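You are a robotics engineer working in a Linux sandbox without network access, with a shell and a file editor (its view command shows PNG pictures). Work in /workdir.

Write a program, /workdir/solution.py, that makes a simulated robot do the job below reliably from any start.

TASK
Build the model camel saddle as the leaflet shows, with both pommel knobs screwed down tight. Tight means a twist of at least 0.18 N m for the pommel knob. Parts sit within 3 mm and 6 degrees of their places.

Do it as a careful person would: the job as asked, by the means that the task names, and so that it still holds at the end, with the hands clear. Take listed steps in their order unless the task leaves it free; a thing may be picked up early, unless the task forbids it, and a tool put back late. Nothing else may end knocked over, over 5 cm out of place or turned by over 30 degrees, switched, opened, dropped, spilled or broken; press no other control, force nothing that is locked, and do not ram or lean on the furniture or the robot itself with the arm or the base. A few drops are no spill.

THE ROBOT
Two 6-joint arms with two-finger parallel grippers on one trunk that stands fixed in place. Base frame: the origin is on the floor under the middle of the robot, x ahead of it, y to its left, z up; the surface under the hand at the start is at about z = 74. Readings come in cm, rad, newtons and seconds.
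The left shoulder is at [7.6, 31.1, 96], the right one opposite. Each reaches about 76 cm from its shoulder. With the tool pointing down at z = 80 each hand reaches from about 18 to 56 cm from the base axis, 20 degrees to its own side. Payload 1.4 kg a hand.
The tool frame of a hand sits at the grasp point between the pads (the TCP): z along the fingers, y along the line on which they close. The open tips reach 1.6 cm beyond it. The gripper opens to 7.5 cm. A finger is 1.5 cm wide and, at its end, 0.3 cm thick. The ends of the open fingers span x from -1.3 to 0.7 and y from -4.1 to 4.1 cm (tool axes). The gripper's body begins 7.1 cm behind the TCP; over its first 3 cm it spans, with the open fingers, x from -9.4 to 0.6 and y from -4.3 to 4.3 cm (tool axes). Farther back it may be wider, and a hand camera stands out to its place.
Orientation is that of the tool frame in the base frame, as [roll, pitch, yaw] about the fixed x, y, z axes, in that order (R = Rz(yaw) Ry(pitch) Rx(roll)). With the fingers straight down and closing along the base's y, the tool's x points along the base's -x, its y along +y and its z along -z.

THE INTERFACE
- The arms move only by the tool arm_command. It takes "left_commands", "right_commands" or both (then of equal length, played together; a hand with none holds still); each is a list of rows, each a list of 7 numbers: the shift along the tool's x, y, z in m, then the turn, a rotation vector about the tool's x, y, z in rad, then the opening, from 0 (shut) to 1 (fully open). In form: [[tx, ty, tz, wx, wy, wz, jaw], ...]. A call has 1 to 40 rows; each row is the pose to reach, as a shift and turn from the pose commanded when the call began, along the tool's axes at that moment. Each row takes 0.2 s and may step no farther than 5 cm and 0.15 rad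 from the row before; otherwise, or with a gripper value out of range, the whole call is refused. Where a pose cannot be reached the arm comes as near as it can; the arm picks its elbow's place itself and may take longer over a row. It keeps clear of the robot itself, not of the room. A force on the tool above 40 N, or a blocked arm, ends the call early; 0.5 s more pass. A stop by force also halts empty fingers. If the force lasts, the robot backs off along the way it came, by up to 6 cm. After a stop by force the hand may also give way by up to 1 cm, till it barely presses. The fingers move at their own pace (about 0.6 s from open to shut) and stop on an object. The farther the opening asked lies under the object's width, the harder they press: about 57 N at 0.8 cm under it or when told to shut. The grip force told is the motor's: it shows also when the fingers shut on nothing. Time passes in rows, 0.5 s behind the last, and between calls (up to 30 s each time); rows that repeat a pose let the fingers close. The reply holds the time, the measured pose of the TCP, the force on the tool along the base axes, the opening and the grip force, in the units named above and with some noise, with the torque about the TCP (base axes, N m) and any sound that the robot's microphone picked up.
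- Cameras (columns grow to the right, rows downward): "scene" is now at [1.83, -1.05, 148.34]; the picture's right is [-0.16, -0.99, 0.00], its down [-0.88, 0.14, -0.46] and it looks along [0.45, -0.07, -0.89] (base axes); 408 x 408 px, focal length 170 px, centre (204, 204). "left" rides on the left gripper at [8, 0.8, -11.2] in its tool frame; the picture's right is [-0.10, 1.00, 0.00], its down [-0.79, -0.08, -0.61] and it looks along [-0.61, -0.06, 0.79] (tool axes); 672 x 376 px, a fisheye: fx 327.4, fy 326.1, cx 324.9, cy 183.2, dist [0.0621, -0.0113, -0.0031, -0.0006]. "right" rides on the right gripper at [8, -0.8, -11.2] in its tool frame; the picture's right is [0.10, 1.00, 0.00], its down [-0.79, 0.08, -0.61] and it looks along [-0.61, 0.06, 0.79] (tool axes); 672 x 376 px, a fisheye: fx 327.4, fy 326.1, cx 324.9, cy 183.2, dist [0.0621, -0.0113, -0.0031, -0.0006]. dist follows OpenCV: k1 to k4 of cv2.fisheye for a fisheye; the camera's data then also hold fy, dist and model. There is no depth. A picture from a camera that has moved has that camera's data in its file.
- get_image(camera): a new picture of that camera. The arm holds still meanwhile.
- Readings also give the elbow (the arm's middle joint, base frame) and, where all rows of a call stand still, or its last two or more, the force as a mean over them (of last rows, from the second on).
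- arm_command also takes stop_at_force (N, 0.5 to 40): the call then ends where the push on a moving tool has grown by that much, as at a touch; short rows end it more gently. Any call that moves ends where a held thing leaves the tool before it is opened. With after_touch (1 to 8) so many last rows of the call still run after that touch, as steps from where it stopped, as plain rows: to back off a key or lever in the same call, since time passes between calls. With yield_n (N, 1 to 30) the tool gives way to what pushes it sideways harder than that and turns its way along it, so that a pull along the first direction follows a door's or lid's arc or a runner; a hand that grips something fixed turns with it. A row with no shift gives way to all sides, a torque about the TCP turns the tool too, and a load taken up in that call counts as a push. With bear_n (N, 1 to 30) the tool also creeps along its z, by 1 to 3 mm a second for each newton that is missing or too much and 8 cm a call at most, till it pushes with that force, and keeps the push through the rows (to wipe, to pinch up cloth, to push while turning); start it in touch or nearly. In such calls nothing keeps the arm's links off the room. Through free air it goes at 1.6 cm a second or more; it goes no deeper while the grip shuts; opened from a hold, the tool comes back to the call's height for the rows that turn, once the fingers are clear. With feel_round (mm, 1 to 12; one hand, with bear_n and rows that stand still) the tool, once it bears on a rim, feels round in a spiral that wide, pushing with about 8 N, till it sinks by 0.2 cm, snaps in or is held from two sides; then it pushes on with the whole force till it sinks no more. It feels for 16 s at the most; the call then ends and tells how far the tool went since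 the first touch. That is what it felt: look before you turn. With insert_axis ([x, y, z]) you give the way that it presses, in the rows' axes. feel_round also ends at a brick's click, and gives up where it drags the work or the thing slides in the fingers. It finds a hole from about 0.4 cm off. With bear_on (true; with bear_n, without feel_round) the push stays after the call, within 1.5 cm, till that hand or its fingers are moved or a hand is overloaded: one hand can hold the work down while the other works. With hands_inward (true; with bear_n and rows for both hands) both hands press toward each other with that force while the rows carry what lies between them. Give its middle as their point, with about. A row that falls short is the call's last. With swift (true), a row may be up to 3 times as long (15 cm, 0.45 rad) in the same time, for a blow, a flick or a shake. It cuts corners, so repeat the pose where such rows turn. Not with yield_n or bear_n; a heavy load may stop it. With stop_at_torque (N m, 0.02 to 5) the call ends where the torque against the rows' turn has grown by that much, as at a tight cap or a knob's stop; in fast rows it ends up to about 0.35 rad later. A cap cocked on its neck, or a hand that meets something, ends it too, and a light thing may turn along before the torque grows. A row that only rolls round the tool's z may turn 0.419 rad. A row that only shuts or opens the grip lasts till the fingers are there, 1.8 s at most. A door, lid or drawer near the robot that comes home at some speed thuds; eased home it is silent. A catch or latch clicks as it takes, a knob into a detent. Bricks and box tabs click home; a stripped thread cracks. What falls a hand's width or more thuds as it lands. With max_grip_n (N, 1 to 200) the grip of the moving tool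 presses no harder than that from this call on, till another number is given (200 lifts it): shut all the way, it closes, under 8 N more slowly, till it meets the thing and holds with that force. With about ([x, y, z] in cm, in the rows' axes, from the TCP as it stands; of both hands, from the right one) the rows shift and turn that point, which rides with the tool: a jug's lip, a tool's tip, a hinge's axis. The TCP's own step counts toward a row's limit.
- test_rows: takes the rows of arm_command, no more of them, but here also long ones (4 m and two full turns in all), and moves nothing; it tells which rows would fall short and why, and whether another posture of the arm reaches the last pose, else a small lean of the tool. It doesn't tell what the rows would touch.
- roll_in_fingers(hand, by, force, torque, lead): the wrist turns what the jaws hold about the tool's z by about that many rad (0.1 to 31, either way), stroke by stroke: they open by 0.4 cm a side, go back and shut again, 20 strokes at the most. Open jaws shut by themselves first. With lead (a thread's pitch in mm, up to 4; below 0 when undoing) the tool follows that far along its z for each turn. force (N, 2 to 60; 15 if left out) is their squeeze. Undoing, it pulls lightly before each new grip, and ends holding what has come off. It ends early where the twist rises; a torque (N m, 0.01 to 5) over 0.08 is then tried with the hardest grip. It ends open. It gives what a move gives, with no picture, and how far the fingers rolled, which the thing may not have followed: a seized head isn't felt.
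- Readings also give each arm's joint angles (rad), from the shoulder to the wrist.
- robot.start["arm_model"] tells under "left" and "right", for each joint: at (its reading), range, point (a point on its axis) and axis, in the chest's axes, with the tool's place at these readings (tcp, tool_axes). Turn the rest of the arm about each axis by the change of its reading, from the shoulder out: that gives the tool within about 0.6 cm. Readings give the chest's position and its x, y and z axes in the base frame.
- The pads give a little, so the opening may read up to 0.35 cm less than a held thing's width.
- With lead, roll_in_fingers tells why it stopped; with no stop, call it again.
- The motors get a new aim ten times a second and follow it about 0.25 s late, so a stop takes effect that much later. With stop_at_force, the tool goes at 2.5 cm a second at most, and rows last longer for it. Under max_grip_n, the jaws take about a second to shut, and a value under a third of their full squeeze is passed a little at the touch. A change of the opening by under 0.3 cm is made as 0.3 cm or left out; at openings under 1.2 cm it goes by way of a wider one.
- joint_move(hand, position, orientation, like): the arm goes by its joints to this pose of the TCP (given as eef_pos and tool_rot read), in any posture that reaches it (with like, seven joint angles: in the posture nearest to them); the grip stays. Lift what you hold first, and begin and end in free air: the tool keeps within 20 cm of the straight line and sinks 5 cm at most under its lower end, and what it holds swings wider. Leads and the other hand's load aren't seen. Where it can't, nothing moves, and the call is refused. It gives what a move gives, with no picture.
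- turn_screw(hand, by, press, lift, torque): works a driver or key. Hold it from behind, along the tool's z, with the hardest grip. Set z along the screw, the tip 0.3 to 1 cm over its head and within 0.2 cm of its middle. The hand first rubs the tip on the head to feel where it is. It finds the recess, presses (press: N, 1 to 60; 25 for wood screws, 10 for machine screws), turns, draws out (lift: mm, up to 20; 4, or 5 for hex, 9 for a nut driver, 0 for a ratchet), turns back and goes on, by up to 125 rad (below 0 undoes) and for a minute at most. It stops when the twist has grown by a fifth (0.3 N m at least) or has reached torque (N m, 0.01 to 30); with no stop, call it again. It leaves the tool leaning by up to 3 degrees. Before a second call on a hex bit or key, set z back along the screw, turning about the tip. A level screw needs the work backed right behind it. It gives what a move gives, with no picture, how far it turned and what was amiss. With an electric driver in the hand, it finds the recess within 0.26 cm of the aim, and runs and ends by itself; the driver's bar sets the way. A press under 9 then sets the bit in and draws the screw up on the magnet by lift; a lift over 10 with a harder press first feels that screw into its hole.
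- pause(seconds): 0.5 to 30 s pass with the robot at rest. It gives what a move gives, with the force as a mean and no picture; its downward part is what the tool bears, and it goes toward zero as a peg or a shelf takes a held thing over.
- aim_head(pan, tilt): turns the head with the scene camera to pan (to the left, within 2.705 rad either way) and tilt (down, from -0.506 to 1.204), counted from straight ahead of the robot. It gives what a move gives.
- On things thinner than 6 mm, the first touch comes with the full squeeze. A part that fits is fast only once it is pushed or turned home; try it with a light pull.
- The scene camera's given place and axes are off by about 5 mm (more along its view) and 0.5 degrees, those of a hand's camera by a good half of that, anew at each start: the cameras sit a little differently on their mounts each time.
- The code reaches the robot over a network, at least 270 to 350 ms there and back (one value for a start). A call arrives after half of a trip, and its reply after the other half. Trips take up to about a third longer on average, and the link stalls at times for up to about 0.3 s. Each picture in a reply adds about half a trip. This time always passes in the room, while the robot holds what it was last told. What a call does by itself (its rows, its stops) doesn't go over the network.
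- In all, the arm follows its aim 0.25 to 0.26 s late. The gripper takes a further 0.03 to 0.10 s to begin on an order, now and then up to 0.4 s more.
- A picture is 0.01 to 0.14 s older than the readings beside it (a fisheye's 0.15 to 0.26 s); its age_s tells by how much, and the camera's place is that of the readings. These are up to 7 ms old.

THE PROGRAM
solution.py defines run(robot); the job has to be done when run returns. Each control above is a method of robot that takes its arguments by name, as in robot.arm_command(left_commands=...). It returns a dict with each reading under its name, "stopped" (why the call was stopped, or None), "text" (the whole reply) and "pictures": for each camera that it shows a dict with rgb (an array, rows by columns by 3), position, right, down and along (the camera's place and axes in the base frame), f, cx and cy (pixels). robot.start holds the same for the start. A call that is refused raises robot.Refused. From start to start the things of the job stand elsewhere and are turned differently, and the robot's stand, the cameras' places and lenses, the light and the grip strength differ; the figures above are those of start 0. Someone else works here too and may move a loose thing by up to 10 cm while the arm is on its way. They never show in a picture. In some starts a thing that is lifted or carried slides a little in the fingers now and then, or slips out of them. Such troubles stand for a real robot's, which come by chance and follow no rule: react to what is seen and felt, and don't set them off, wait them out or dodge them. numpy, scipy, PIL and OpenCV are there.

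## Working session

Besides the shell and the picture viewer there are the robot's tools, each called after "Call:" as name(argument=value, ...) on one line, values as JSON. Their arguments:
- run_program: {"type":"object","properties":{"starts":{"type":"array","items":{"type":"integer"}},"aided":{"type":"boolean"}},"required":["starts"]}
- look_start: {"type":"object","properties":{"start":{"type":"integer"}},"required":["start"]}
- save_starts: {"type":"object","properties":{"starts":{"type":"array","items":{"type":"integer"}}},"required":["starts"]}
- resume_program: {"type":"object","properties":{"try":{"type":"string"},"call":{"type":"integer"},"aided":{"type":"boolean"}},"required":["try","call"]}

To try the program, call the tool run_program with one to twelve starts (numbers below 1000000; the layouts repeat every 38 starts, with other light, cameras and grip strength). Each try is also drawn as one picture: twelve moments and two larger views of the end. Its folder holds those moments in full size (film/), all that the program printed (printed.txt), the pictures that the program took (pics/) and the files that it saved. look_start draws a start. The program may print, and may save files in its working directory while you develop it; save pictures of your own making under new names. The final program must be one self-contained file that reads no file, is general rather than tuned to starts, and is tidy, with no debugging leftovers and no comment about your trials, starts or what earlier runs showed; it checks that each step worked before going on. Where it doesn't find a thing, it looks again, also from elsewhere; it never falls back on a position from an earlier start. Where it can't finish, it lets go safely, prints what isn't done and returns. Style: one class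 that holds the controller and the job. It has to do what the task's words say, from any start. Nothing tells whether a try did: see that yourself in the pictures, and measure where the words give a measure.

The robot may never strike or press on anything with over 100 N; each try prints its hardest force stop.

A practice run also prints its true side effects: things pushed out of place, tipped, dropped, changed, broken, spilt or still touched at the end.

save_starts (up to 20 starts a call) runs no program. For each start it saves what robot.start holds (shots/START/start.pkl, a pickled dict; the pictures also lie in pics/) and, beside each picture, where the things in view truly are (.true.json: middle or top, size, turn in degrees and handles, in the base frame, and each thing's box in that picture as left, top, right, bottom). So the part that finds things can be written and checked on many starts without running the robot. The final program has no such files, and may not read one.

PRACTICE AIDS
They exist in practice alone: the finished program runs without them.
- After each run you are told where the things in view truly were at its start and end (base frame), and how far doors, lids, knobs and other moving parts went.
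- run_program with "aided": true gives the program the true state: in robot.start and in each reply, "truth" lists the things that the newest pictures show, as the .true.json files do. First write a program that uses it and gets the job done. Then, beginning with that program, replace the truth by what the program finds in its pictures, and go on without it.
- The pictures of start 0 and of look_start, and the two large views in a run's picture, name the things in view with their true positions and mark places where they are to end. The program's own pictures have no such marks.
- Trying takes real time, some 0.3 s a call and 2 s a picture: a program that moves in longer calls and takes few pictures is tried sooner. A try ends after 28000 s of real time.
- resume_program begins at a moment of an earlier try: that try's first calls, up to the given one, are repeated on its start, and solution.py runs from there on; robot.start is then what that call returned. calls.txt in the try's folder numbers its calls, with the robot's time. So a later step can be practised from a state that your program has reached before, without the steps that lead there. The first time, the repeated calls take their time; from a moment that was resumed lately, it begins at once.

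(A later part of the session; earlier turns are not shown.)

```bash
cd /workdir && wc -l src/*.py tmp/*.py && cat src/1_geo.py src/2_arm.py
```

```text
   216 src/1_geo.py
   122 src/2_arm.py
    96 src/3_parts.py
   138 src/4_cam.py
   113 src/5_fit.py
   117 src/6_find.py
  1017 src/7_job.py
     7 tmp/aid.py
    31 tmp/aided.py
    39 tmp/ba.py
    30 tmp/ba2.py
    72 tmp/base.py
    71 tmp/base2.py
     4 tmp/build.py
    20 tmp/cams.py
    35 tmp/col.py
    20 tmp/data.py
    22 tmp/dead.py
    82 tmp/dev.py
   121 tmp/devjob.py
    74 tmp/e1.py
     7 tmp/ed.py
    31 tmp/exp.py
    16 tmp/exp2.py
     9 tmp/exp3.py
    50 tmp/fing.py
    23 tmp/ft.py
    24 tmp/ft2.py
     9 tmp/ft3.py
    31 tmp/hold2.py
    22 tmp/holdtest.py
    63 tmp/job.py
    22 tmp/kfit.py
    20 tmp/kin.py
    13 tmp/lay.py
    11 tmp/lay2.py
    12 tmp/lay3.py
    22 tmp/mklay.py
    15 tmp/mkstate.py
    40 tmp/models0.py
     1 tmp/params.py
    15 tmp/pol.py
    15 tmp/probe.py
    45 tmp/replay.py
    10 tmp/rstat.py
    13 tmp/sends.py
    13 tmp/sheet.py
    72 tmp/sim.py
    18 tmp/slide.py
     9 tmp/state.py
     3 tmp/t.py
    13 tmp/tab.py
     1 tmp/v2.py
  3115 total
"""Builds the model camel saddle: lattices, arches, seat, collars and knobs on the frame.

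Lengths are in cm, angles in rad, poses are 4 x 4 matrices in the base frame.
"""
from contextlib import contextmanager
from itertools import chain, islice, product
from types import SimpleNamespace as Record

import cv2
import numpy as np
from scipy.spatial import ConvexHull
from scipy.spatial.transform import Rotation

# ---------------------------------------------------------------- poses

TABLE = 74.0
BOTH = (-1, 1)
UP = np.array([0.0, 0.0, 1.0])
DOWN = np.diag([-1.0, 1.0, -1.0])
inv = np.linalg.inv
norm = np.linalg.norm
rad = np.radians


def turn(vector):
    return cv2.Rodrigues(np.asarray(vector, float))[0]


def turn_vector(R):
    return Rotation.from_matrix(R).as_rotvec()


def rx(angle):
    return turn([angle, 0, 0])


def ry(angle):
    return turn([0, angle, 0])


def rz(angle):
    return turn([0, 0, angle])


def pose(p=(0, 0, 0), R=np.eye(3)):
    T = np.eye(4)
    T[:3, :3], T[:3, 3] = R, p
    return T


def twist(v):
    """The pose reached by shifting and turning at once."""
    return pose(turn(v[3:] / 2) @ v[:3], turn(v[3:]))


def poses_of(shifts, turns):
    """Poses from arrays of shifts and turn vectors."""
    T = np.zeros(turns.shape[:-1] + (4, 4))
    T[..., :3, :3] = Rotation.from_rotvec(turns.reshape(-1, 3)).as_matrix().reshape(turns.shape + (3,))
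    T[..., :3, 3], T[..., 3, 3] = shifts, 1
    return T


def untwist(T):
    return np.r_[T[:3, 3], turn_vector(T[:3, :3])]


def apply(T, points):
    return np.asarray(points, float) @ T[:3, :3].T + T[:3, 3]


def raised(T, dz):
    return pose([0, 0, dz]) @ T


def between(A, B, share):
    return pose(A[:3, 3] + share * (B[:3, 3] - A[:3, 3]),
                A[:3, :3] @ turn(share * turn_vector(A[:3, :3].T @ B[:3, :3])))


def gap(A, B):
    """The distance and the angle between two poses."""
    step = untwist(inv(A) @ B)
    return norm(step[:3]), norm(step[3:])


def heading(T):
    return np.arctan2(T[1, 0], T[0, 0])


def wrap(angle, period=2 * np.pi):
    return (angle + period / 2) % period - period / 2


def unit(v):
    return v / np.maximum(norm(v, axis=-1, keepdims=True), 1e-12)


# ---------------------------------------------------------------- shapes


def solid(points, sharp=rad(55)):
    """A convex solid; its edges carry the normals of their faces and a mark if they are sharp."""
    points = np.asarray(points, float)
    hull = ConvexHull(points)
    normals = hull.equations[:, :3]
    edges = []
    for i, neighbours in enumerate(hull.neighbors):
        for k, j in enumerate(neighbours):
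            if j > i and normals[i] @ normals[j] < 0.9999:
                a, b = points[np.delete(hull.simplices[i], k)]
                edges.append((a, b, normals[i], normals[j], int(normals[i] @ normals[j] < np.cos(sharp))))
    corners = points[hull.vertices]
    middle = (corners.min(0) + corners.max(0)) / 2
    return Record(planes=np.unique(hull.equations.round(5), axis=0), edges=edges, corners=corners,
                  middle=middle, radius=norm(corners - middle, axis=1).max())


def box(middle, size, bevel=0.0):
    signs = np.array([[x, y, z] for x in (-1, 1) for y in (-1, 1) for z in (-1, 1)])
    half = np.array(size) / 2
    if not bevel:
        return solid(middle + signs * half)
    steps = np.vstack([np.eye(3), unit(1 - np.eye(3))])
    return solid(np.vstack([middle + signs * (half - bevel + bevel * step) for step in steps]))


def ring(radius, z, middle=(0, 0), sides=20):
    angles = np.arange(sides) * 2 * np.pi / sides
    return np.c_[middle[0] + radius * np.cos(angles), middle[1] + radius * np.sin(angles), np.full(sides, z)]


def lathe(profile, sharp=rad(55)):
    return solid(np.vstack([ring(radius, z) for radius, z in profile]), sharp)


def rod(a, b, radius):
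    a, b = np.array(a, float), np.array(b, float)
    across = np.linalg.svd((b - a)[None])[2][1:]
    rim = ring(radius, 0, sides=8)[:, :2] @ across
    return solid(np.vstack([a + rim, b + rim]), np.pi)


def rim_of_hole(loop):
    """The edges round a dark opening in an upward face; the loop runs anticlockwise."""
    loop = np.asarray(loop, float)
    return [(a, b, UP, unit(np.cross(UP, b - a)), 2) for a, b in zip(loop, np.roll(loop, -1, 0))]


def rectangle(x, y, z, length, width):
    return [(x + i * length / 2, y + j * width / 2, z) for i, j in ((-1, -1), (1, -1), (1, 1), (-1, 1))]


def depth_in(piece, points):
    """How far the points lie inside the solid; outside it, minus their distance or less."""
    return -(points @ piece.planes[:, :3].T + piece.planes[:, 3]).max(-1)


def cloud_of(solids, spacing):
    """Points on the surfaces of the solids."""
    points = []
    for piece in solids:
        axes = [np.linspace(a, b, int((b - a) / spacing) + 2)
                for a, b in zip(piece.corners.min(0), piece.corners.max(0))]
        grid = np.stack(np.meshgrid(*axes), -1).reshape(-1, 3)
        depth = depth_in(piece, grid)
        points += [np.linspace(a, b, int(norm(b - a) / spacing) + 2) for a, b, *_ in piece.edges]
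        points.append(grid[(depth > -0.05) & (depth < 0.7 * spacing)])
    points = np.vstack(points)
    return points[np.unique(np.rint(points / (0.6 * spacing)), axis=0, return_index=True)[1]]


def shape(solids, holes=(), hidden=(), spacing=0.3):
    """A rigid shape with points along its outer edges. Hidden solids only block the view and the way."""
    rows = []
    for a, b, n1, n2, kind in [edge for piece in solids for edge in piece.edges] + list(holes):
        length = norm(b - a)
        count = max(1, int(round(length / spacing)))
        if length > 0.12:
            for t in (np.arange(count) + 0.5) / count:
                rows.append(np.r_[a + t * (b - a), (b - a) / length, n1, n2, kind, length / count])
    rows = np.array(rows)
    P, N1, N2 = rows[:, :3], rows[:, 6:9], rows[:, 9:12]
    keep = np.ones(len(rows), bool)
    for piece in solids:
        for n, m in ((N1, N2), (N2, N1)):
            inward = unit(m - n * (m * n).sum(1, keepdims=True))
            keep &= (depth_in(piece, P + 0.02 * n - 0.01 * inward) < 0.005) | (rows[:, 12] == 2)
    rows = rows[keep]
    solids = list(solids) + list(hidden)
    return Record(solids=solids, P=rows[:, :3], along=rows[:, 3:6], N1=rows[:, 6:9], N2=rows[:, 9:12],
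                  kind=rows[:, 12].astype(int), length=rows[:, 13], cloud=cloud_of(solids, 2.5 * spacing),
                  hull=solid(np.vstack([piece.corners for piece in solids])), dark=True)


def first_hit(eye, points, bodies):
    """Where the rays from the eye first meet one of the (shape, pose) bodies; 1 is at the points."""
    hit = np.full(len(points), np.inf)
    for form, T in bodies:
        back = inv(T)
        origin = apply(back, eye)
        rays = apply(back, points) - origin
        units = unit(rays)
        for piece in form.solids:
            to = piece.middle - origin
            near = np.flatnonzero(to @ to - np.maximum(units @ to, 0) ** 2 < piece.radius ** 2)
            if len(near):
                slope = rays[near] @ piece.planes[:, :3].T
                slope[np.abs(slope) < 1e-9] = 1e-9
                t = -(piece.planes[:, :3] @ origin + piece.planes[:, 3]) / slope
                enter = np.where(slope < 0, t, 0).max(1)
                leave = np.where(slope > 0, t, np.inf).min(1)
                hit[near] = np.minimum(hit[near], np.where(enter < leave, enter, np.inf))
    return hit


# ---------------------------------------------------------------- the arm

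UPPER_ARM, FOREARM, CRANK, WRIST = 26.4, np.hypot(24.5, 6), np.arctan2(6, 24.5), 7.4
HAND = np.array([4.4, 0, 16.63])
LOWEST = np.array([-2.5, -1.536, 0.035, -1.536, -1.536, -2.059])
HIGHEST = np.array([2.5, 2.059, 3.054, 1.536, 1.536, 2.059])
FULL_OPENING = 7.5


def shoulder_of(side):
    return np.array([6.0, 30.0 * side, 96.0])


def links_of(side, joints):
    """The elbow, the two wrist joints and the tool's axes."""
    swing, lift, bend, nod, tilt, roll = joints
    angles = np.array([lift, lift + bend - CRANK, lift + bend + nod])
    lengths = np.array([UPPER_ARM, FOREARM, WRIST])
    out, up = 2 + np.cumsum(lengths * np.sin(angles)), np.cumsum(lengths * np.cos(angles))
    points = shoulder_of(side) + np.array([out * np.cos(swing), out * np.sin(swing), up]).T
    return points, rz(swing) @ ry(angles[2] - np.pi) @ rx(tilt) @ rz(roll) @ DOWN


def tool_of(side, joints):
    points, R = links_of(side, joints)
    return pose(points[2] + R @ HAND, R)


def joints_of(side, T):
    """Joint angles for one or many tool poses; the elbow is straight where a pose is too far."""
    x, y, z = np.moveaxis(T[..., :3, 3] - T[..., :3, :3] @ HAND - shoulder_of(side), -1, 0)
    swing = np.arctan2(y, x)
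    c, s = np.cos(swing)[..., None], np.sin(swing)[..., None]
    first, second, third = np.moveaxis(T[..., :3, :3] @ DOWN, -2, 0)
    first, second = c * first + s * second, c * second - s * first
    lean = np.arctan2(first[..., 2], third[..., 2])
    out, up = np.hypot(x, y) - 2 + WRIST * np.sin(lean), z + WRIST * np.cos(lean)
    elbow = np.arccos(np.clip((out ** 2 + up ** 2 - UPPER_ARM ** 2 - FOREARM ** 2) / (2 * UPPER_ARM * FOREARM), -1, 1))
    lift = np.arctan2(out, up) - np.arctan2(FOREARM * np.sin(elbow), UPPER_ARM + FOREARM * np.cos(elbow))
    return np.stack([swing, lift, elbow + CRANK, lean + np.pi - lift - elbow - CRANK,
                     -np.arcsin(np.clip(second[..., 2], -1, 1)), np.arctan2(second[..., 0], second[..., 1])], -1)


def slack(joints):
    """How far the joints are from their limits and the elbow from being stretched."""
    return np.minimum(np.minimum(joints - LOWEST, HIGHEST - joints).min(-1), (joints[..., 2] - CRANK - 0.1) / 2)


def finger_shape():
    """One finger, its pad at y = 0."""
    levels = [[(x, y, z) for x in (front, back) for y in (0, thickness)] for z, front, back, thickness in
              ((1.53, 0.63, -0.61, 0.26), (-1.39, 0.82, -2.71, 0.63), (-5.0, 0.88, -5.02, 2.07))]
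    form = shape([solid(levels[0] + levels[1], np.pi), solid(levels[1] + levels[2], np.pi)],
                 hidden=[box([-4.25, 1.1, -6.05], [10.3, 2.2, 2.1])], spacing=0.15)
    form.length[form.P[:, 2] < -4.3] = 0
    return form


FINGER = finger_shape()
PALM = box([-4.2, 0, -8.6], [10.8, 9.0, 3.2])
HAND_BODY = [PALM, box([-4.4, 0, -16], [7.4, 7.4, 12]),
             solid([(x, 2.3 * s, z) for s in BOTH
                    for x, z in ((10.6, -14), (10, -11.3), (7.2, -9.4), (-1, -10), (-1, -17))])]
BEAM_FRONT = 16.1
BEAM = shape([box([BEAM_FRONT - 4, 0, 82.4], [8, 88, 6])] + [rod([6, 30 * s, 85], [6, 30 * s, 99], 5) for s in BOTH],
             spacing=0.5)
HAND_MARKS = np.array([[x, y * s, z] for x, y, z in ((10, 2.3, -11.3), (0.6, 4.5, -8), (-9.4, 4.5, -8)) for s in BOTH])


def finger_poses(width):
    return [pose([0, s * width / 2, 0], np.diag([1, s, 1])) for s in BOTH]


def hand_solids(width, load=()):
    """The planes and corners of the hand's solids in the tool's axes; `load` lists the held (shape, pose)."""
    parts = [(piece, T) for piece in FINGER.solids for T in finger_poses(width)]
    parts += [(piece, np.eye(4)) for piece in HAND_BODY] + [(form.hull, T) for form, T in load]
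    corners = [apply(T, piece.corners) for piece, T in parts]
    boxes = np.array([(points.min(0), points.max(0)) for points in corners])
    return Record(planes=[piece.planes @ inv(T) for piece, T in parts], corners=np.vstack(corners),
                  boxes=boxes, low=boxes[:, 0].min(0), high=boxes[:, 1].max(0))


def within(points, low, high):
    """The columns of `points` that lie between the bounds."""
    return points[:, ((points > low[:, None]) & (points < high[:, None])).all(0)]


def clearance(links, tool, hand, cloud, enough):
    """The arm's distance from the cloud and from the table, up to `enough`."""
    R, tip = tool[:3, :3], tool[:3, 3]
    room = min(enough, (hand.corners @ R[2]).min() + tip[2] - TABLE + 0.3)
    local = within(R.T @ cloud.T - (tip @ R)[:, None], hand.low - room, hand.high + room)
    for planes, (low, high) in zip(hand.planes, hand.boxes):
        near = within(local, low - room, high + room)
        if near.size:
            room = min(room, (planes[:, :3] @ near + planes[:, 3:]).max(0).min())
    high = cloud[cloud[:, 2] > links[:, 2].min() - 5 - room]
    for a, b, radius in ((links[0], links[1], 5.0), (links[1], links[2], 4.2)):
        if len(high):
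            along = np.clip((high - a) @ (b - a) / ((b - a) @ (b - a)), 0, 1)
            room = min(room, norm(high - a - along[:, None] * (b - a), axis=1).min() - radius)
    return room


def arm_cloud(side, joints, hand):
    """Points on an arm and its hand, for the other arm to keep away from."""
    links, R = links_of(side, joints)
    spine = np.vstack([np.linspace(links[0], links[1], 9), links[2]])
    skin = (spine[:, None] + 4.5 * np.vstack([np.eye(3), -np.eye(3)])).reshape(-1, 3)
    return np.vstack([skin] + [apply(tool_of(side, joints), np.stack(np.meshgrid(*np.linspace(low, high, 4).T), -1))
                               .reshape(-1, 3) for low, high in hand.boxes])


def joint_path(side, corners, step, turn_step):
    """Joint angles along the straight ways between the corners, in steps of limited length and turn."""
    path = []
    for a, b in zip(corners, corners[1:]):
        poses = [tool_of(side, joints) for joints in np.linspace(a, b, 6)]
        gaps = np.array([gap(A, B) for A, B in zip(poses, poses[1:])]).max(0) * 5
        path += list(np.linspace(a, b, int(max(gaps[0] / step, gaps[1] / turn_step)) + 2)[1:])
    return path
```

```bash
cd /workdir && cat src/3_parts.py
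```

```text
# ---------------------------------------------------------------- the things


def frame_shape():
    rails = [box([0, 6 * s, 1.2], [24.98, 3.26, 2.4], 0.2) for s in BOTH]
    bars = [box([11 * s, 0, 0.7], [1.85, 10, 1.4], 0.15) for s in BOTH]
    mortises = [edge for i in BOTH for j in BOTH for x, length, width in ((8.8, 1.38, 1.8), (5.0, 1.74, 1.0))
                for edge in rim_of_hole(rectangle(i * x, j * 6.0, 2.4, length, width))]
    return shape(rails + bars, mortises)


def lattice_shape():
    bars = [box([0, 0, 6.69], [13.58, 1.28, 1.14]), box([0, 0, 1.9], [13.54, 1.28, 0.8])]
    sticks = [rod([3.05 * s - 2.42 * t, 0, 2.35], [3.05 * s + 2.42 * t, 0, 6.17], 0.31) for s in BOTH for t in BOTH]
    return shape(bars + sticks, hidden=[box([5 * s, 0, 0.75], [1.6, 0.9, 1.5]) for s in BOTH])


def arch_shape():
    outlines = ([(4.84, 1.5), (7.16, 1.5), (7.16, 6.73), (4.84, 6.46), (4.84, 5.96)],
                [(4.84, 5.96), (7.16, 6.73), (2.6, 11.28), (0, 11.28), (0, 9.0)])
    legs = [solid([(0.865 * t, s * y, z) for y, z in outline for t in BOTH]) for outline in outlines for s in BOTH]
    post = [lathe([(0.78, 11.2), (0.78, 15.0)]), lathe([(0.3, 14.9), (0.3, 16.35), (0.18, 16.55)])]
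    return shape(legs + post, hidden=[box([0, 6 * s, 0.75], [1.3, 1.75, 1.5]) for s in BOTH])


def seat_shape():
    half = [(10.78, 0), (10.78, 1.69), (9.78, 2.69), (8.8, 2.69), (7.8, 2.69), (6.8, 2.69), (6.8, 0)]
    outer = half + [(x, -y) for x, y in half[5:0:-1]]
    inner = ring(0.93, 0, (8.8, 0), 12)[:, :2]
    ends = [solid([(s * x, y, z) for x, y in (outer[k - 1], outer[k], inner[k - 1], inner[k]) for z in (0, 1.02)])
            for k in range(12) for s in BOTH]
    diamond = np.array([[1, 0, 0], [0, 0.92, 0], [-1, 0, 0], [0, -0.92, 0]])
    pattern = [edge for x in 2.62 * np.arange(-2, 3) for loop in (0.71 * diamond, 1.29 * diamond[::-1])
               for edge in rim_of_hole(loop + [x, 0, 2.7])]
    return shape(ends + [box([0, 0, 0.51], [13.6, 5.38, 1.02]), box([0, 0, 1.65], [13.03, 5.13, 2], 0.45)], pattern)


def grasps(spots, pitches, yaws=(0,), leans=(0,)):
    """(cost, tool on taking, tool when holding) in the thing's axes, for spots (x, y, z, cost) and angles in degrees.

    The pitch is forward, about the closing line. A lean is sideways: the thing follows it once it is lifted.
    """
    return [(spot[3] + abs(pitch) / 100 + (pitch / 50) ** 2 + abs(yaw) / 80 + abs(lean) / 10,
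             *(pose(spot[:3], rx(rad(angle)) @ rz(rad(yaw)) @ ry(-rad(pitch)) @ DOWN) for angle in (lean, 0)))
            for spot, pitch, yaw, lean in product(spots, pitches, yaws, leans)]


def kind(name, form, hue, turns=2, holds=(), width=0.0, entry=0.0, clear=0.0):
    """A kind of thing.

    `hue`: how red and how yellow it is (None for white); `turns`: the count of its poses that look alike;
    `width`: the jaws' opening on it; `entry`: the depth of its fit; `clear`: the rise that frees it.
    """
    opening = min(width + 2.4, 6.9)
    turns = np.array([pose(R=rz(2 * np.pi * i / turns)) for i in range(turns)])
    holds = sorted(holds, key=lambda hold: hold[0])
    takes, gives = (np.array([turns @ hold[i] for hold in holds]) for i in (1, 2))
    return Record(name=name, form=form, hue=hue, turns=turns, round=len(turns) > 2, entry=entry, clear=clear,
                  costs=np.array([hold[0] for hold in holds]), takes=takes, gives=gives,
                  width=width, opening=opening, hand=hand_solids(opening))


FRAME = kind("frame", frame_shape(), (0.27, 0.09), width=3.2, clear=1.5,
             holds=grasps([(x, 6 * s, 2.0, abs(x) / 8) for x in (0, -3, 3, -6) for s in BOTH], (-20, 0, 20, 35, 45)))
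LATTICE = kind("side lattice", lattice_shape(), (0.22, 0.08), width=1.22, entry=1.5, clear=1.5,
               holds=grasps([(x, 0, 6.7, abs(x + 1.5) / 5) for x in (-1.5, 0, -3.5, -5.3, 2)], range(-20, 61, 10))
               + grasps([(-1.5, 0, 6.7, 1.2), (-5.3, 0, 6.7, 1.6)], (0, 20, 40), leans=(-22, -15, -8, 8, 15, 22)))
ARCH = kind("arch", arch_shape(), (0.2, 0.3), width=1.56, entry=1.5, clear=1.5,
            holds=grasps([(0, 0, 13.4, 0)], (-15, 0, 15, 30, 45, 55, 63, 70), (0, -30, 30, -55, 55)))
SEAT = kind("seat", seat_shape(), (0.36, -0.04), width=5.3, entry=3.75, clear=5.3,
            holds=grasps([(x, 0, 1.95, abs(x + 3) / 5) for x in (-3, -4.8, -1, 1, 4)], range(-20, 51, 10))
            + grasps([(-3, 0, 2.5, 2.5)], (0, 20), leans=(-14, -8, 8, 14)))
COLLAR = kind("collar", shape([lathe([(1.05, 0), (1.14, 0.1), (1.16, 2.88), (1.06, 3.0)], np.pi)], spacing=0.2),
              (0.17, 0.47), turns=16, width=2.25, entry=2.5, clear=4.05,
              holds=grasps([(0, 0, 2.3, 0)], (-35, -20, 0, 15, 30, 45, 55)) + grasps([(-0.8, 0, 3.0, 1)], (46, 49, 53, 58)))
KNOB = kind("knob", shape([lathe([(1.13, 0), (1.13, 1.63)]),
                           lathe([(1.55, 1.53), (1.67, 1.8), (1.67, 2.76), (0.99, 3.14)], rad(80))]),
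            (0.2, 0.15), turns=16, width=3.3, entry=1.05, clear=1.1,
            holds=grasps([(0, 0, 2.3, 0)], (-35, -20, 0, 15, 30, 45, 55)) + grasps([(-0.8, 0, 3.0, 1)], (46, 49, 53, 58)))
ARCH_RACK = kind("arch rack", shape([box([0, 0, 1.32], [11, 15.92, 2.64], 0.16)]), (0.07, -0.04))
LATTICE_RACK = kind("lattice rack", shape([box([0, 0, 1.28], [14.94, 9.96, 2.56])]), (0.07, -0.04))
LEAFLET = kind("leaflet", shape([solid([(21.05 * s, y + t, z) for s in BOTH for t in (0, 0.3)
                                        for y, z in ((-9.5, 0.5), (5.25, 26.55))])], spacing=0.7), None, turns=1)
LEAFLET.form.dark = False
UPRIGHT = KNOB.gives[0, 0]

# Where parts stand in the axes of what carries them.
RACKS = [(ARCH_RACK, ARCH, [pose([3.2 * s, 0, 1.1]) for s in BOTH]),
         (LATTICE_RACK, LATTICE, [pose([0, 3.0 * s, 1.1]) for s in BOTH])]
KNOB_SEAT = 16.4
SLOTS = {LATTICE.name: [pose([0, 6 * s, 0.9]) for s in BOTH],
         ARCH.name: [pose([8.8 * s, 0, 0.9]) for s in BOTH],
         SEAT.name: [pose([0, 0, 12.2])],
         COLLAR.name: [pose([8.8 * s, 0, 13.4]) for s in BOTH],
         KNOB.name: [pose([8.8 * s, 0, KNOB_SEAT]) for s in BOTH]}
STEPS = (LATTICE, ARCH, SEAT, COLLAR, KNOB)
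```

```bash
cd /workdir && cat src/4_cam.py src/5_fit.py
```

```text
# ---------------------------------------------------------------- pictures

GREY = np.float32([0.1, 0.25, 0.65])


def make_view(picture):
    """A picture with its lens and its stated camera pose."""
    axes = np.array([picture["right"], picture["down"], picture["along"]], float).T
    rgb = np.ascontiguousarray(picture["rgb"])
    focal = np.array([picture["f"], picture.get("fy", picture["f"])], float)
    bend = np.array(picture["dist"], float) if picture.get("model") == "fisheye" else None
    return Record(rgb=rgb, colours=rgb.astype(np.float32), focal=focal, bend=bend,
                  centre=np.array([picture["cx"], picture["cy"]], float), size=np.array(rgb.shape[1::-1]),
                  T=pose(picture["position"], Rotation.from_matrix(axes).as_matrix()), blind=None)


def bent(angle, k):
    a2 = angle * angle
    return angle * (1 + a2 * (k[0] + a2 * (k[1] + a2 * (k[2] + a2 * k[3]))))


def project(view, points):
    """Pixels of points given in the camera's axes."""
    if view.bend is None:
        return points[..., :2] / np.maximum(points[..., 2:], 1e-3) * view.focal + view.centre
    r = np.maximum(norm(points[..., :2], axis=-1, keepdims=True), 1e-9)
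    angle = np.minimum(np.arctan2(r, points[..., 2:]), 1.3)
    return points[..., :2] / r * bent(angle, view.bend) * view.focal + view.centre


def rays_of(view, pixels):
    """Unit rays, in the camera's axes, through the pixels."""
    xy = (np.asarray(pixels, float) - view.centre) / view.focal
    if view.bend is None:
        return unit(np.concatenate([xy, np.ones_like(xy[..., :1])], -1))
    r = np.maximum(norm(xy, axis=-1, keepdims=True), 1e-9)
    table = np.linspace(0, 1.3, 400)
    angle = np.interp(r, bent(table, view.bend), table)
    return np.concatenate([xy / r * np.sin(angle), np.cos(angle)], -1)


def usable(view, pixels, border=3):
    inside = ((pixels > border) & (pixels < view.size - 1 - border)).all(-1)
    if view.blind is not None:
        at = np.clip(np.rint(pixels), 0, view.size - 1).astype(int)
        inside &= ~view.blind[at[..., 1], at[..., 0]]
    return inside


def lookup(image, pixels):
    count = pixels.size // 2
    grid = np.resize(pixels.astype(np.float32), (count // 512 + 1, 512, 2))
    values = cv2.remap(image, grid, None, cv2.INTER_LINEAR, borderMode=cv2.BORDER_REPLICATE)
    return values.reshape(-1, *image.shape[2:])[:count].reshape(pixels.shape[:-1] + image.shape[2:])


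def visible_edges(view, form, T, others=(), most=500):
    """The edge points of a shape that the view shows.

    The normals point away from the shape or onto a top face; `sign` is 1 where that side has to be the brighter one.
    """
    eye = view.T[:3, 3]
    to_eye = unit(apply(inv(T), eye) - form.P)
    f1, f2 = (form.N1 * to_eye).sum(1), (form.N2 * to_eye).sum(1)
    outline = (f1 > 0) != (f2 > 0)
    index = np.flatnonzero(outline | (form.kind > 0) & (f1 > 0.08) & (f2 > 0.08) | (form.kind == 2) & (f1 > 0.08))
    to_camera = inv(view.T) @ T
    pixels = project(view, apply(to_camera, form.P[index]))
    index = index[usable(view, pixels)]
    index = index[np.linspace(0, len(index), min(len(index), 2 * most), endpoint=False).astype(int)]
    out = unit(np.cross(form.along[index], to_eye[index]))
    out *= np.sign((out * (form.N1[index] + form.N2[index])).sum(1, keepdims=True) + 1e-9)
    N1, N2 = form.N1[index], form.N2[index]
    lit = (form.kind[index] == 2) | ~outline[index] & (np.maximum(N1[:, 2], N2[:, 2]) > 0.9)
    out[lit] = -np.where(N1[:, 2:] > 0.9, N2, N1)[lit]
    bodies = [(form, T), *others]
    lifted = form.P[index] + 0.03 * unit(N1 + N2) + 0.03 * out * outline[index, None]
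    hit = first_hit(eye, apply(T, lifted), bodies)
    seen = hit > 0.998
    index, out, lit, hit = index[seen], out[seen], lit[seen], hit[seen]
    sign = (lit | outline[index] & np.isinf(hit) & form.dark).astype(float)
    P = form.P[index]
    pixels = project(view, apply(to_camera, P))
    step = (project(view, apply(to_camera, P + 0.01 * form.along[index])) - pixels) * 100
    normal = unit(step[:, ::-1] * [1, -1])
    side = ((project(view, apply(to_camera, P + 0.01 * out)) - pixels) * normal).sum(1, keepdims=True)
    weight = np.clip(norm(step, axis=1) * form.length[index] / 4, 0, 1)
    weight *= np.where(sign > 0, 1.0, np.where(outline[index], 0.6, 0.4))
    return Record(index=index, P=P, pixels=pixels, normal=normal * np.sign(side + 1e-12), sign=sign, weight=weight)


def edge_candidates(view, edges, reach):
    """Up to four steps of colour along each edge point's normal: their offsets and strengths (0 to 1)."""
    offsets = np.arange(-reach - 1.5, reach + 2)
    across = edges.normal[:, None, None] * offsets[None, :, None, None]
    along = (edges.normal[:, ::-1] * [1, -1])[:, None, None] * np.array([-1.5, 0, 1.5])[None, None, :, None]
    profile = lookup(view.colours, edges.pixels[:, None, None] + across + along).mean(2)
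    change = np.diff(profile, axis=1)
    steep = norm(change, axis=2)
    steep *= (edges.sign[:, None] == 0) | (change @ GREY > 0)
    contrast = norm(np.diff(np.log(profile + 25), axis=1), axis=2)[:, 1:-1] / np.sqrt(3)
    left, mid, right = steep[:, :-2], steep[:, 1:-1], steep[:, 2:]
    peak = np.where((mid >= left) & (mid > right), contrast, 0)
    place = offsets[1:-2] + 0.5 + 0.5 * (right - left) / np.maximum(2 * mid - left - right, 1e-6)
    best = np.argsort(-peak, axis=1)[:, :4]
    place, peak = np.take_along_axis(place, best, 1), np.take_along_axis(peak, best, 1)
    place[peak == 0] = 0
    peak *= usable(view, edges.pixels[:, None] + edges.normal[:, None] * place[..., None])
    return place, peak ** 2 / (peak ** 2 + 0.07 ** 2)


def covered(view, pieces, margin):
    """The pixels that show one of the (solid, pose in the camera's axes) or lie within the margin of one."""
    mask = np.zeros(view.rgb.shape[:2], np.uint8)
    for piece, T in pieces:
        points = apply(T, np.vstack([np.linspace(a, b, 6) for a, b, *_ in piece.edges]))
        points = points[points[:, 2] > 0.5]
        if len(points):
            cv2.fillConvexPoly(mask, cv2.convexHull(np.int32(project(view, points) + 0.5)), 1)
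    return cv2.dilate(mask, np.ones((2 * margin + 1,) * 2, np.uint8)) > 0


def hidden_by_hand(view, mount, width):
    """The pixels of a hand camera that the fingers and the palm cover."""
    back = inv(mount)
    pieces = [(piece, back @ T) for piece in FINGER.solids for T in finger_poses(width)]
    pieces += [(box([-4, 0, -7.9], [11.2, width + 3.6, 1.4]), back), (box([-4, 0, -9.2], [10, 7, 2.8]), back)]
    return covered(view, pieces, 3)


def hidden_by_robot(view, arms):
    """The pixels of the scene camera that the beam and the (side, joints) arms cover."""
    pieces = [(piece, np.eye(4)) for piece in BEAM.solids]
    for side, joints in arms:
        spine = np.vstack([shoulder_of(side), links_of(side, joints)[0]])
        pieces += [(rod(a, b, 5), np.eye(4)) for a, b in zip(spine, spine[1:])]
        pieces += [(piece, tool_of(side, joints)) for piece in HAND_BODY + FINGER.solids]
    return covered(view, [(piece, inv(view.T) @ T) for piece, T in pieces], 2)
def freedom(*sigmas):
    """Columns that span a body's possible shifts and turns, in its own axes, one sigma each."""
    return np.diag(sigmas)[:, np.array(sigmas) > 0]


def adjoint(T):
    """Carries a small shift and turn from the axes of T to the axes that T is given in."""
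    R, p = T[:3, :3], T[:3, 3]
    return np.block([[R, np.cross(p, R.T).T], [np.zeros((3, 3)), R]])


def fit_edges(view, movers, camera, others=(), reaches=(8, 4, 2), start=0.0):
    """Moves bodies and camera till the bodies' edges lie on those in the picture.

    A mover is (shape, pose, span). A span, like `camera`, turns the common state (one sigma a unit)
    into a shift and turn in the body's own axes. Returns the state, its covariance, the poses,
    and for each mover the amount of edge in view and the amount found, by direction.
    """
    spans = [mover[2] for mover in movers] + [camera]
    origins = [mover[1] for mover in movers] + [view.T]
    state = np.zeros(camera.shape[1]) + start
    view = Record(**vars(view))

    def placed():
        return [T @ twist(span @ state) for T, span in zip(origins, spans)]

    for reach in reaches:
        *poses, view.T = placed()
        bodies = [(mover[0], T) for mover, T in zip(movers, poses)]
        found = {}
        for i, (form, T) in enumerate(bodies):
            edges = visible_edges(view, form, T, bodies[:i] + bodies[i + 1:] + list(others))
            if len(edges.P):
                found[i] = (edges, *edge_candidates(view, edges, reach))
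        for width in np.geomspace(reach * 0.6, max(reach * 0.25, 0.7), 4):
            *poses, view.T = placed()
            H, g = np.eye(len(state)), -state
            hits, amounts = np.zeros((2, len(movers), 2, 2))
            for i, (edges, place, strength) in found.items():
                to_camera = inv(view.T) @ poses[i]
                X = apply(to_camera, edges.P)
                pixels = project(view, X)
                slope = ((project(view, X + 0.01 * np.eye(3)[:, None]) - pixels) * edges.normal).sum(-1).T * 100
                miss = place - ((pixels - edges.pixels) * edges.normal).sum(1, keepdims=True)
                belief = strength * np.exp(-0.5 * (miss / width) ** 2)
                weight = belief / (belief.sum(1, keepdims=True) + 0.15) * edges.weight[:, None] / (2 * width) ** 2
                own = slope @ to_camera[:3, :3]
                J = np.c_[own, np.cross(edges.P, own)] @ spans[i] - np.c_[slope, np.cross(X, slope)] @ camera
                H += J.T @ (J * weight.sum(1, keepdims=True))
                g = g + J.T @ (weight * miss).sum(1)
                facing = edges.normal * np.sqrt(edges.weight)[:, None]
                amounts[i] = facing.T @ facing
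                hits[i] = facing.T @ (facing * (strength * np.exp(-0.5 * miss ** 2)).max(1, keepdims=True))
            state += np.linalg.solve(H, g)
    *poses, eye = placed()
    return Record(state=state, spread=inv(H), cost=state @ state, poses=poses, camera=eye, hits=hits, amounts=amounts,
                  **vars(tally(hits, amounts)))


def tally(hits, amounts):
    """The amount of edge in view and the share of it that was found, in all and in the worst direction."""
    hits, amounts = hits.sum(0), amounts.sum(0) + 1e-6 * np.eye(2)
    return Record(amount=amounts.trace(), share=hits.trace() / amounts.trace(),
                  worst=np.linalg.eigvals(inv(amounts) @ hits).real.min())


def fit_one(view, form, T, span, others=(), reaches=(8, 4, 2)):
    """Fits one body while the camera stays."""
    return fit_edges(view, [(form, T, span)], 0 * span, others, reaches)


def scan_edges(view, bodies, shifts, blur, others=()):
    """For each shift of the bodies, how well their outline runs along steps of brightness in the picture."""
    seen = [visible_edges(view, *body, bodies[:i] + bodies[i + 1:] + list(others), most=60)
            for i, body in enumerate(bodies)]
    points = np.vstack([apply(T, edges.P) for (_, T), edges in zip(bodies, seen)])
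    normal, sign, weight = (np.concatenate([getattr(edges, name) for edges in seen])
                            for name in ("normal", "sign", "weight"))
    if not weight.any():
        return np.zeros(len(shifts))
    grey = cv2.GaussianBlur(np.log(view.colours @ GREY + 25), (0, 0), blur)
    slopes = np.dstack(np.gradient(grey)[::-1]) * 2.5 * np.hypot(blur, 0.8)
    pixels = project(view, apply(inv(view.T), points + shifts[:, None]))
    step = (lookup(slopes, pixels) * normal).sum(-1)
    step = np.where(sign > 0, step, 0.6 * np.abs(step))
    return np.where(usable(view, pixels), step / (np.abs(step) + 0.25), 0.15) @ weight / weight.sum()


def search_edges(view, bodies, main, span, turns=(0.0,), others=(), keep=3):
    """The likeliest motions of the bodies within a level shift of `span` and the turns about the main one."""
    middle = bodies[main][1][:3, 3]
    per_pixel = norm(view.T[:3, 3] - middle) / view.focal[0]
    step = max(span / 10, 1.2 * per_pixel)
    line = np.arange(-int(span / step), int(span / step) + 1) * step
    shifts = np.array([[x, y, 0] for x in line for y in line])
    spins = [pose(middle, rz(angle)) @ pose(-middle) for angle in turns]
    scores = np.array([scan_edges(view, [(form, spin @ T) for form, T in bodies], shifts, 0.6 * step / per_pixel, others)
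                       for spin in spins])
    best = []
    for _ in range(keep):
        i, j = np.unravel_index(scores.argmax(), scores.shape)
        best.append(pose(shifts[j]) @ spins[i])
        scores[max(i - 1, 0):i + 2, norm(shifts - shifts[j], axis=1) < 2.5 * step] = -np.inf
    return best


def state_for(view, mover, camera, motion):
    """The smallest state that shows the mover as if it had made the level motion."""
    _, T, span = mover
    relative = span - adjoint(inv(T) @ view.T) @ camera
    across = np.linalg.svd(apply(inv(T), view.T[:3, 3])[None])[2][1:]
    rows = np.block([[across, np.zeros((2, 3))], [np.zeros(3), T[2, :3]]])
    return np.linalg.pinv(rows @ relative) @ rows @ untwist(inv(T) @ motion @ T)
```

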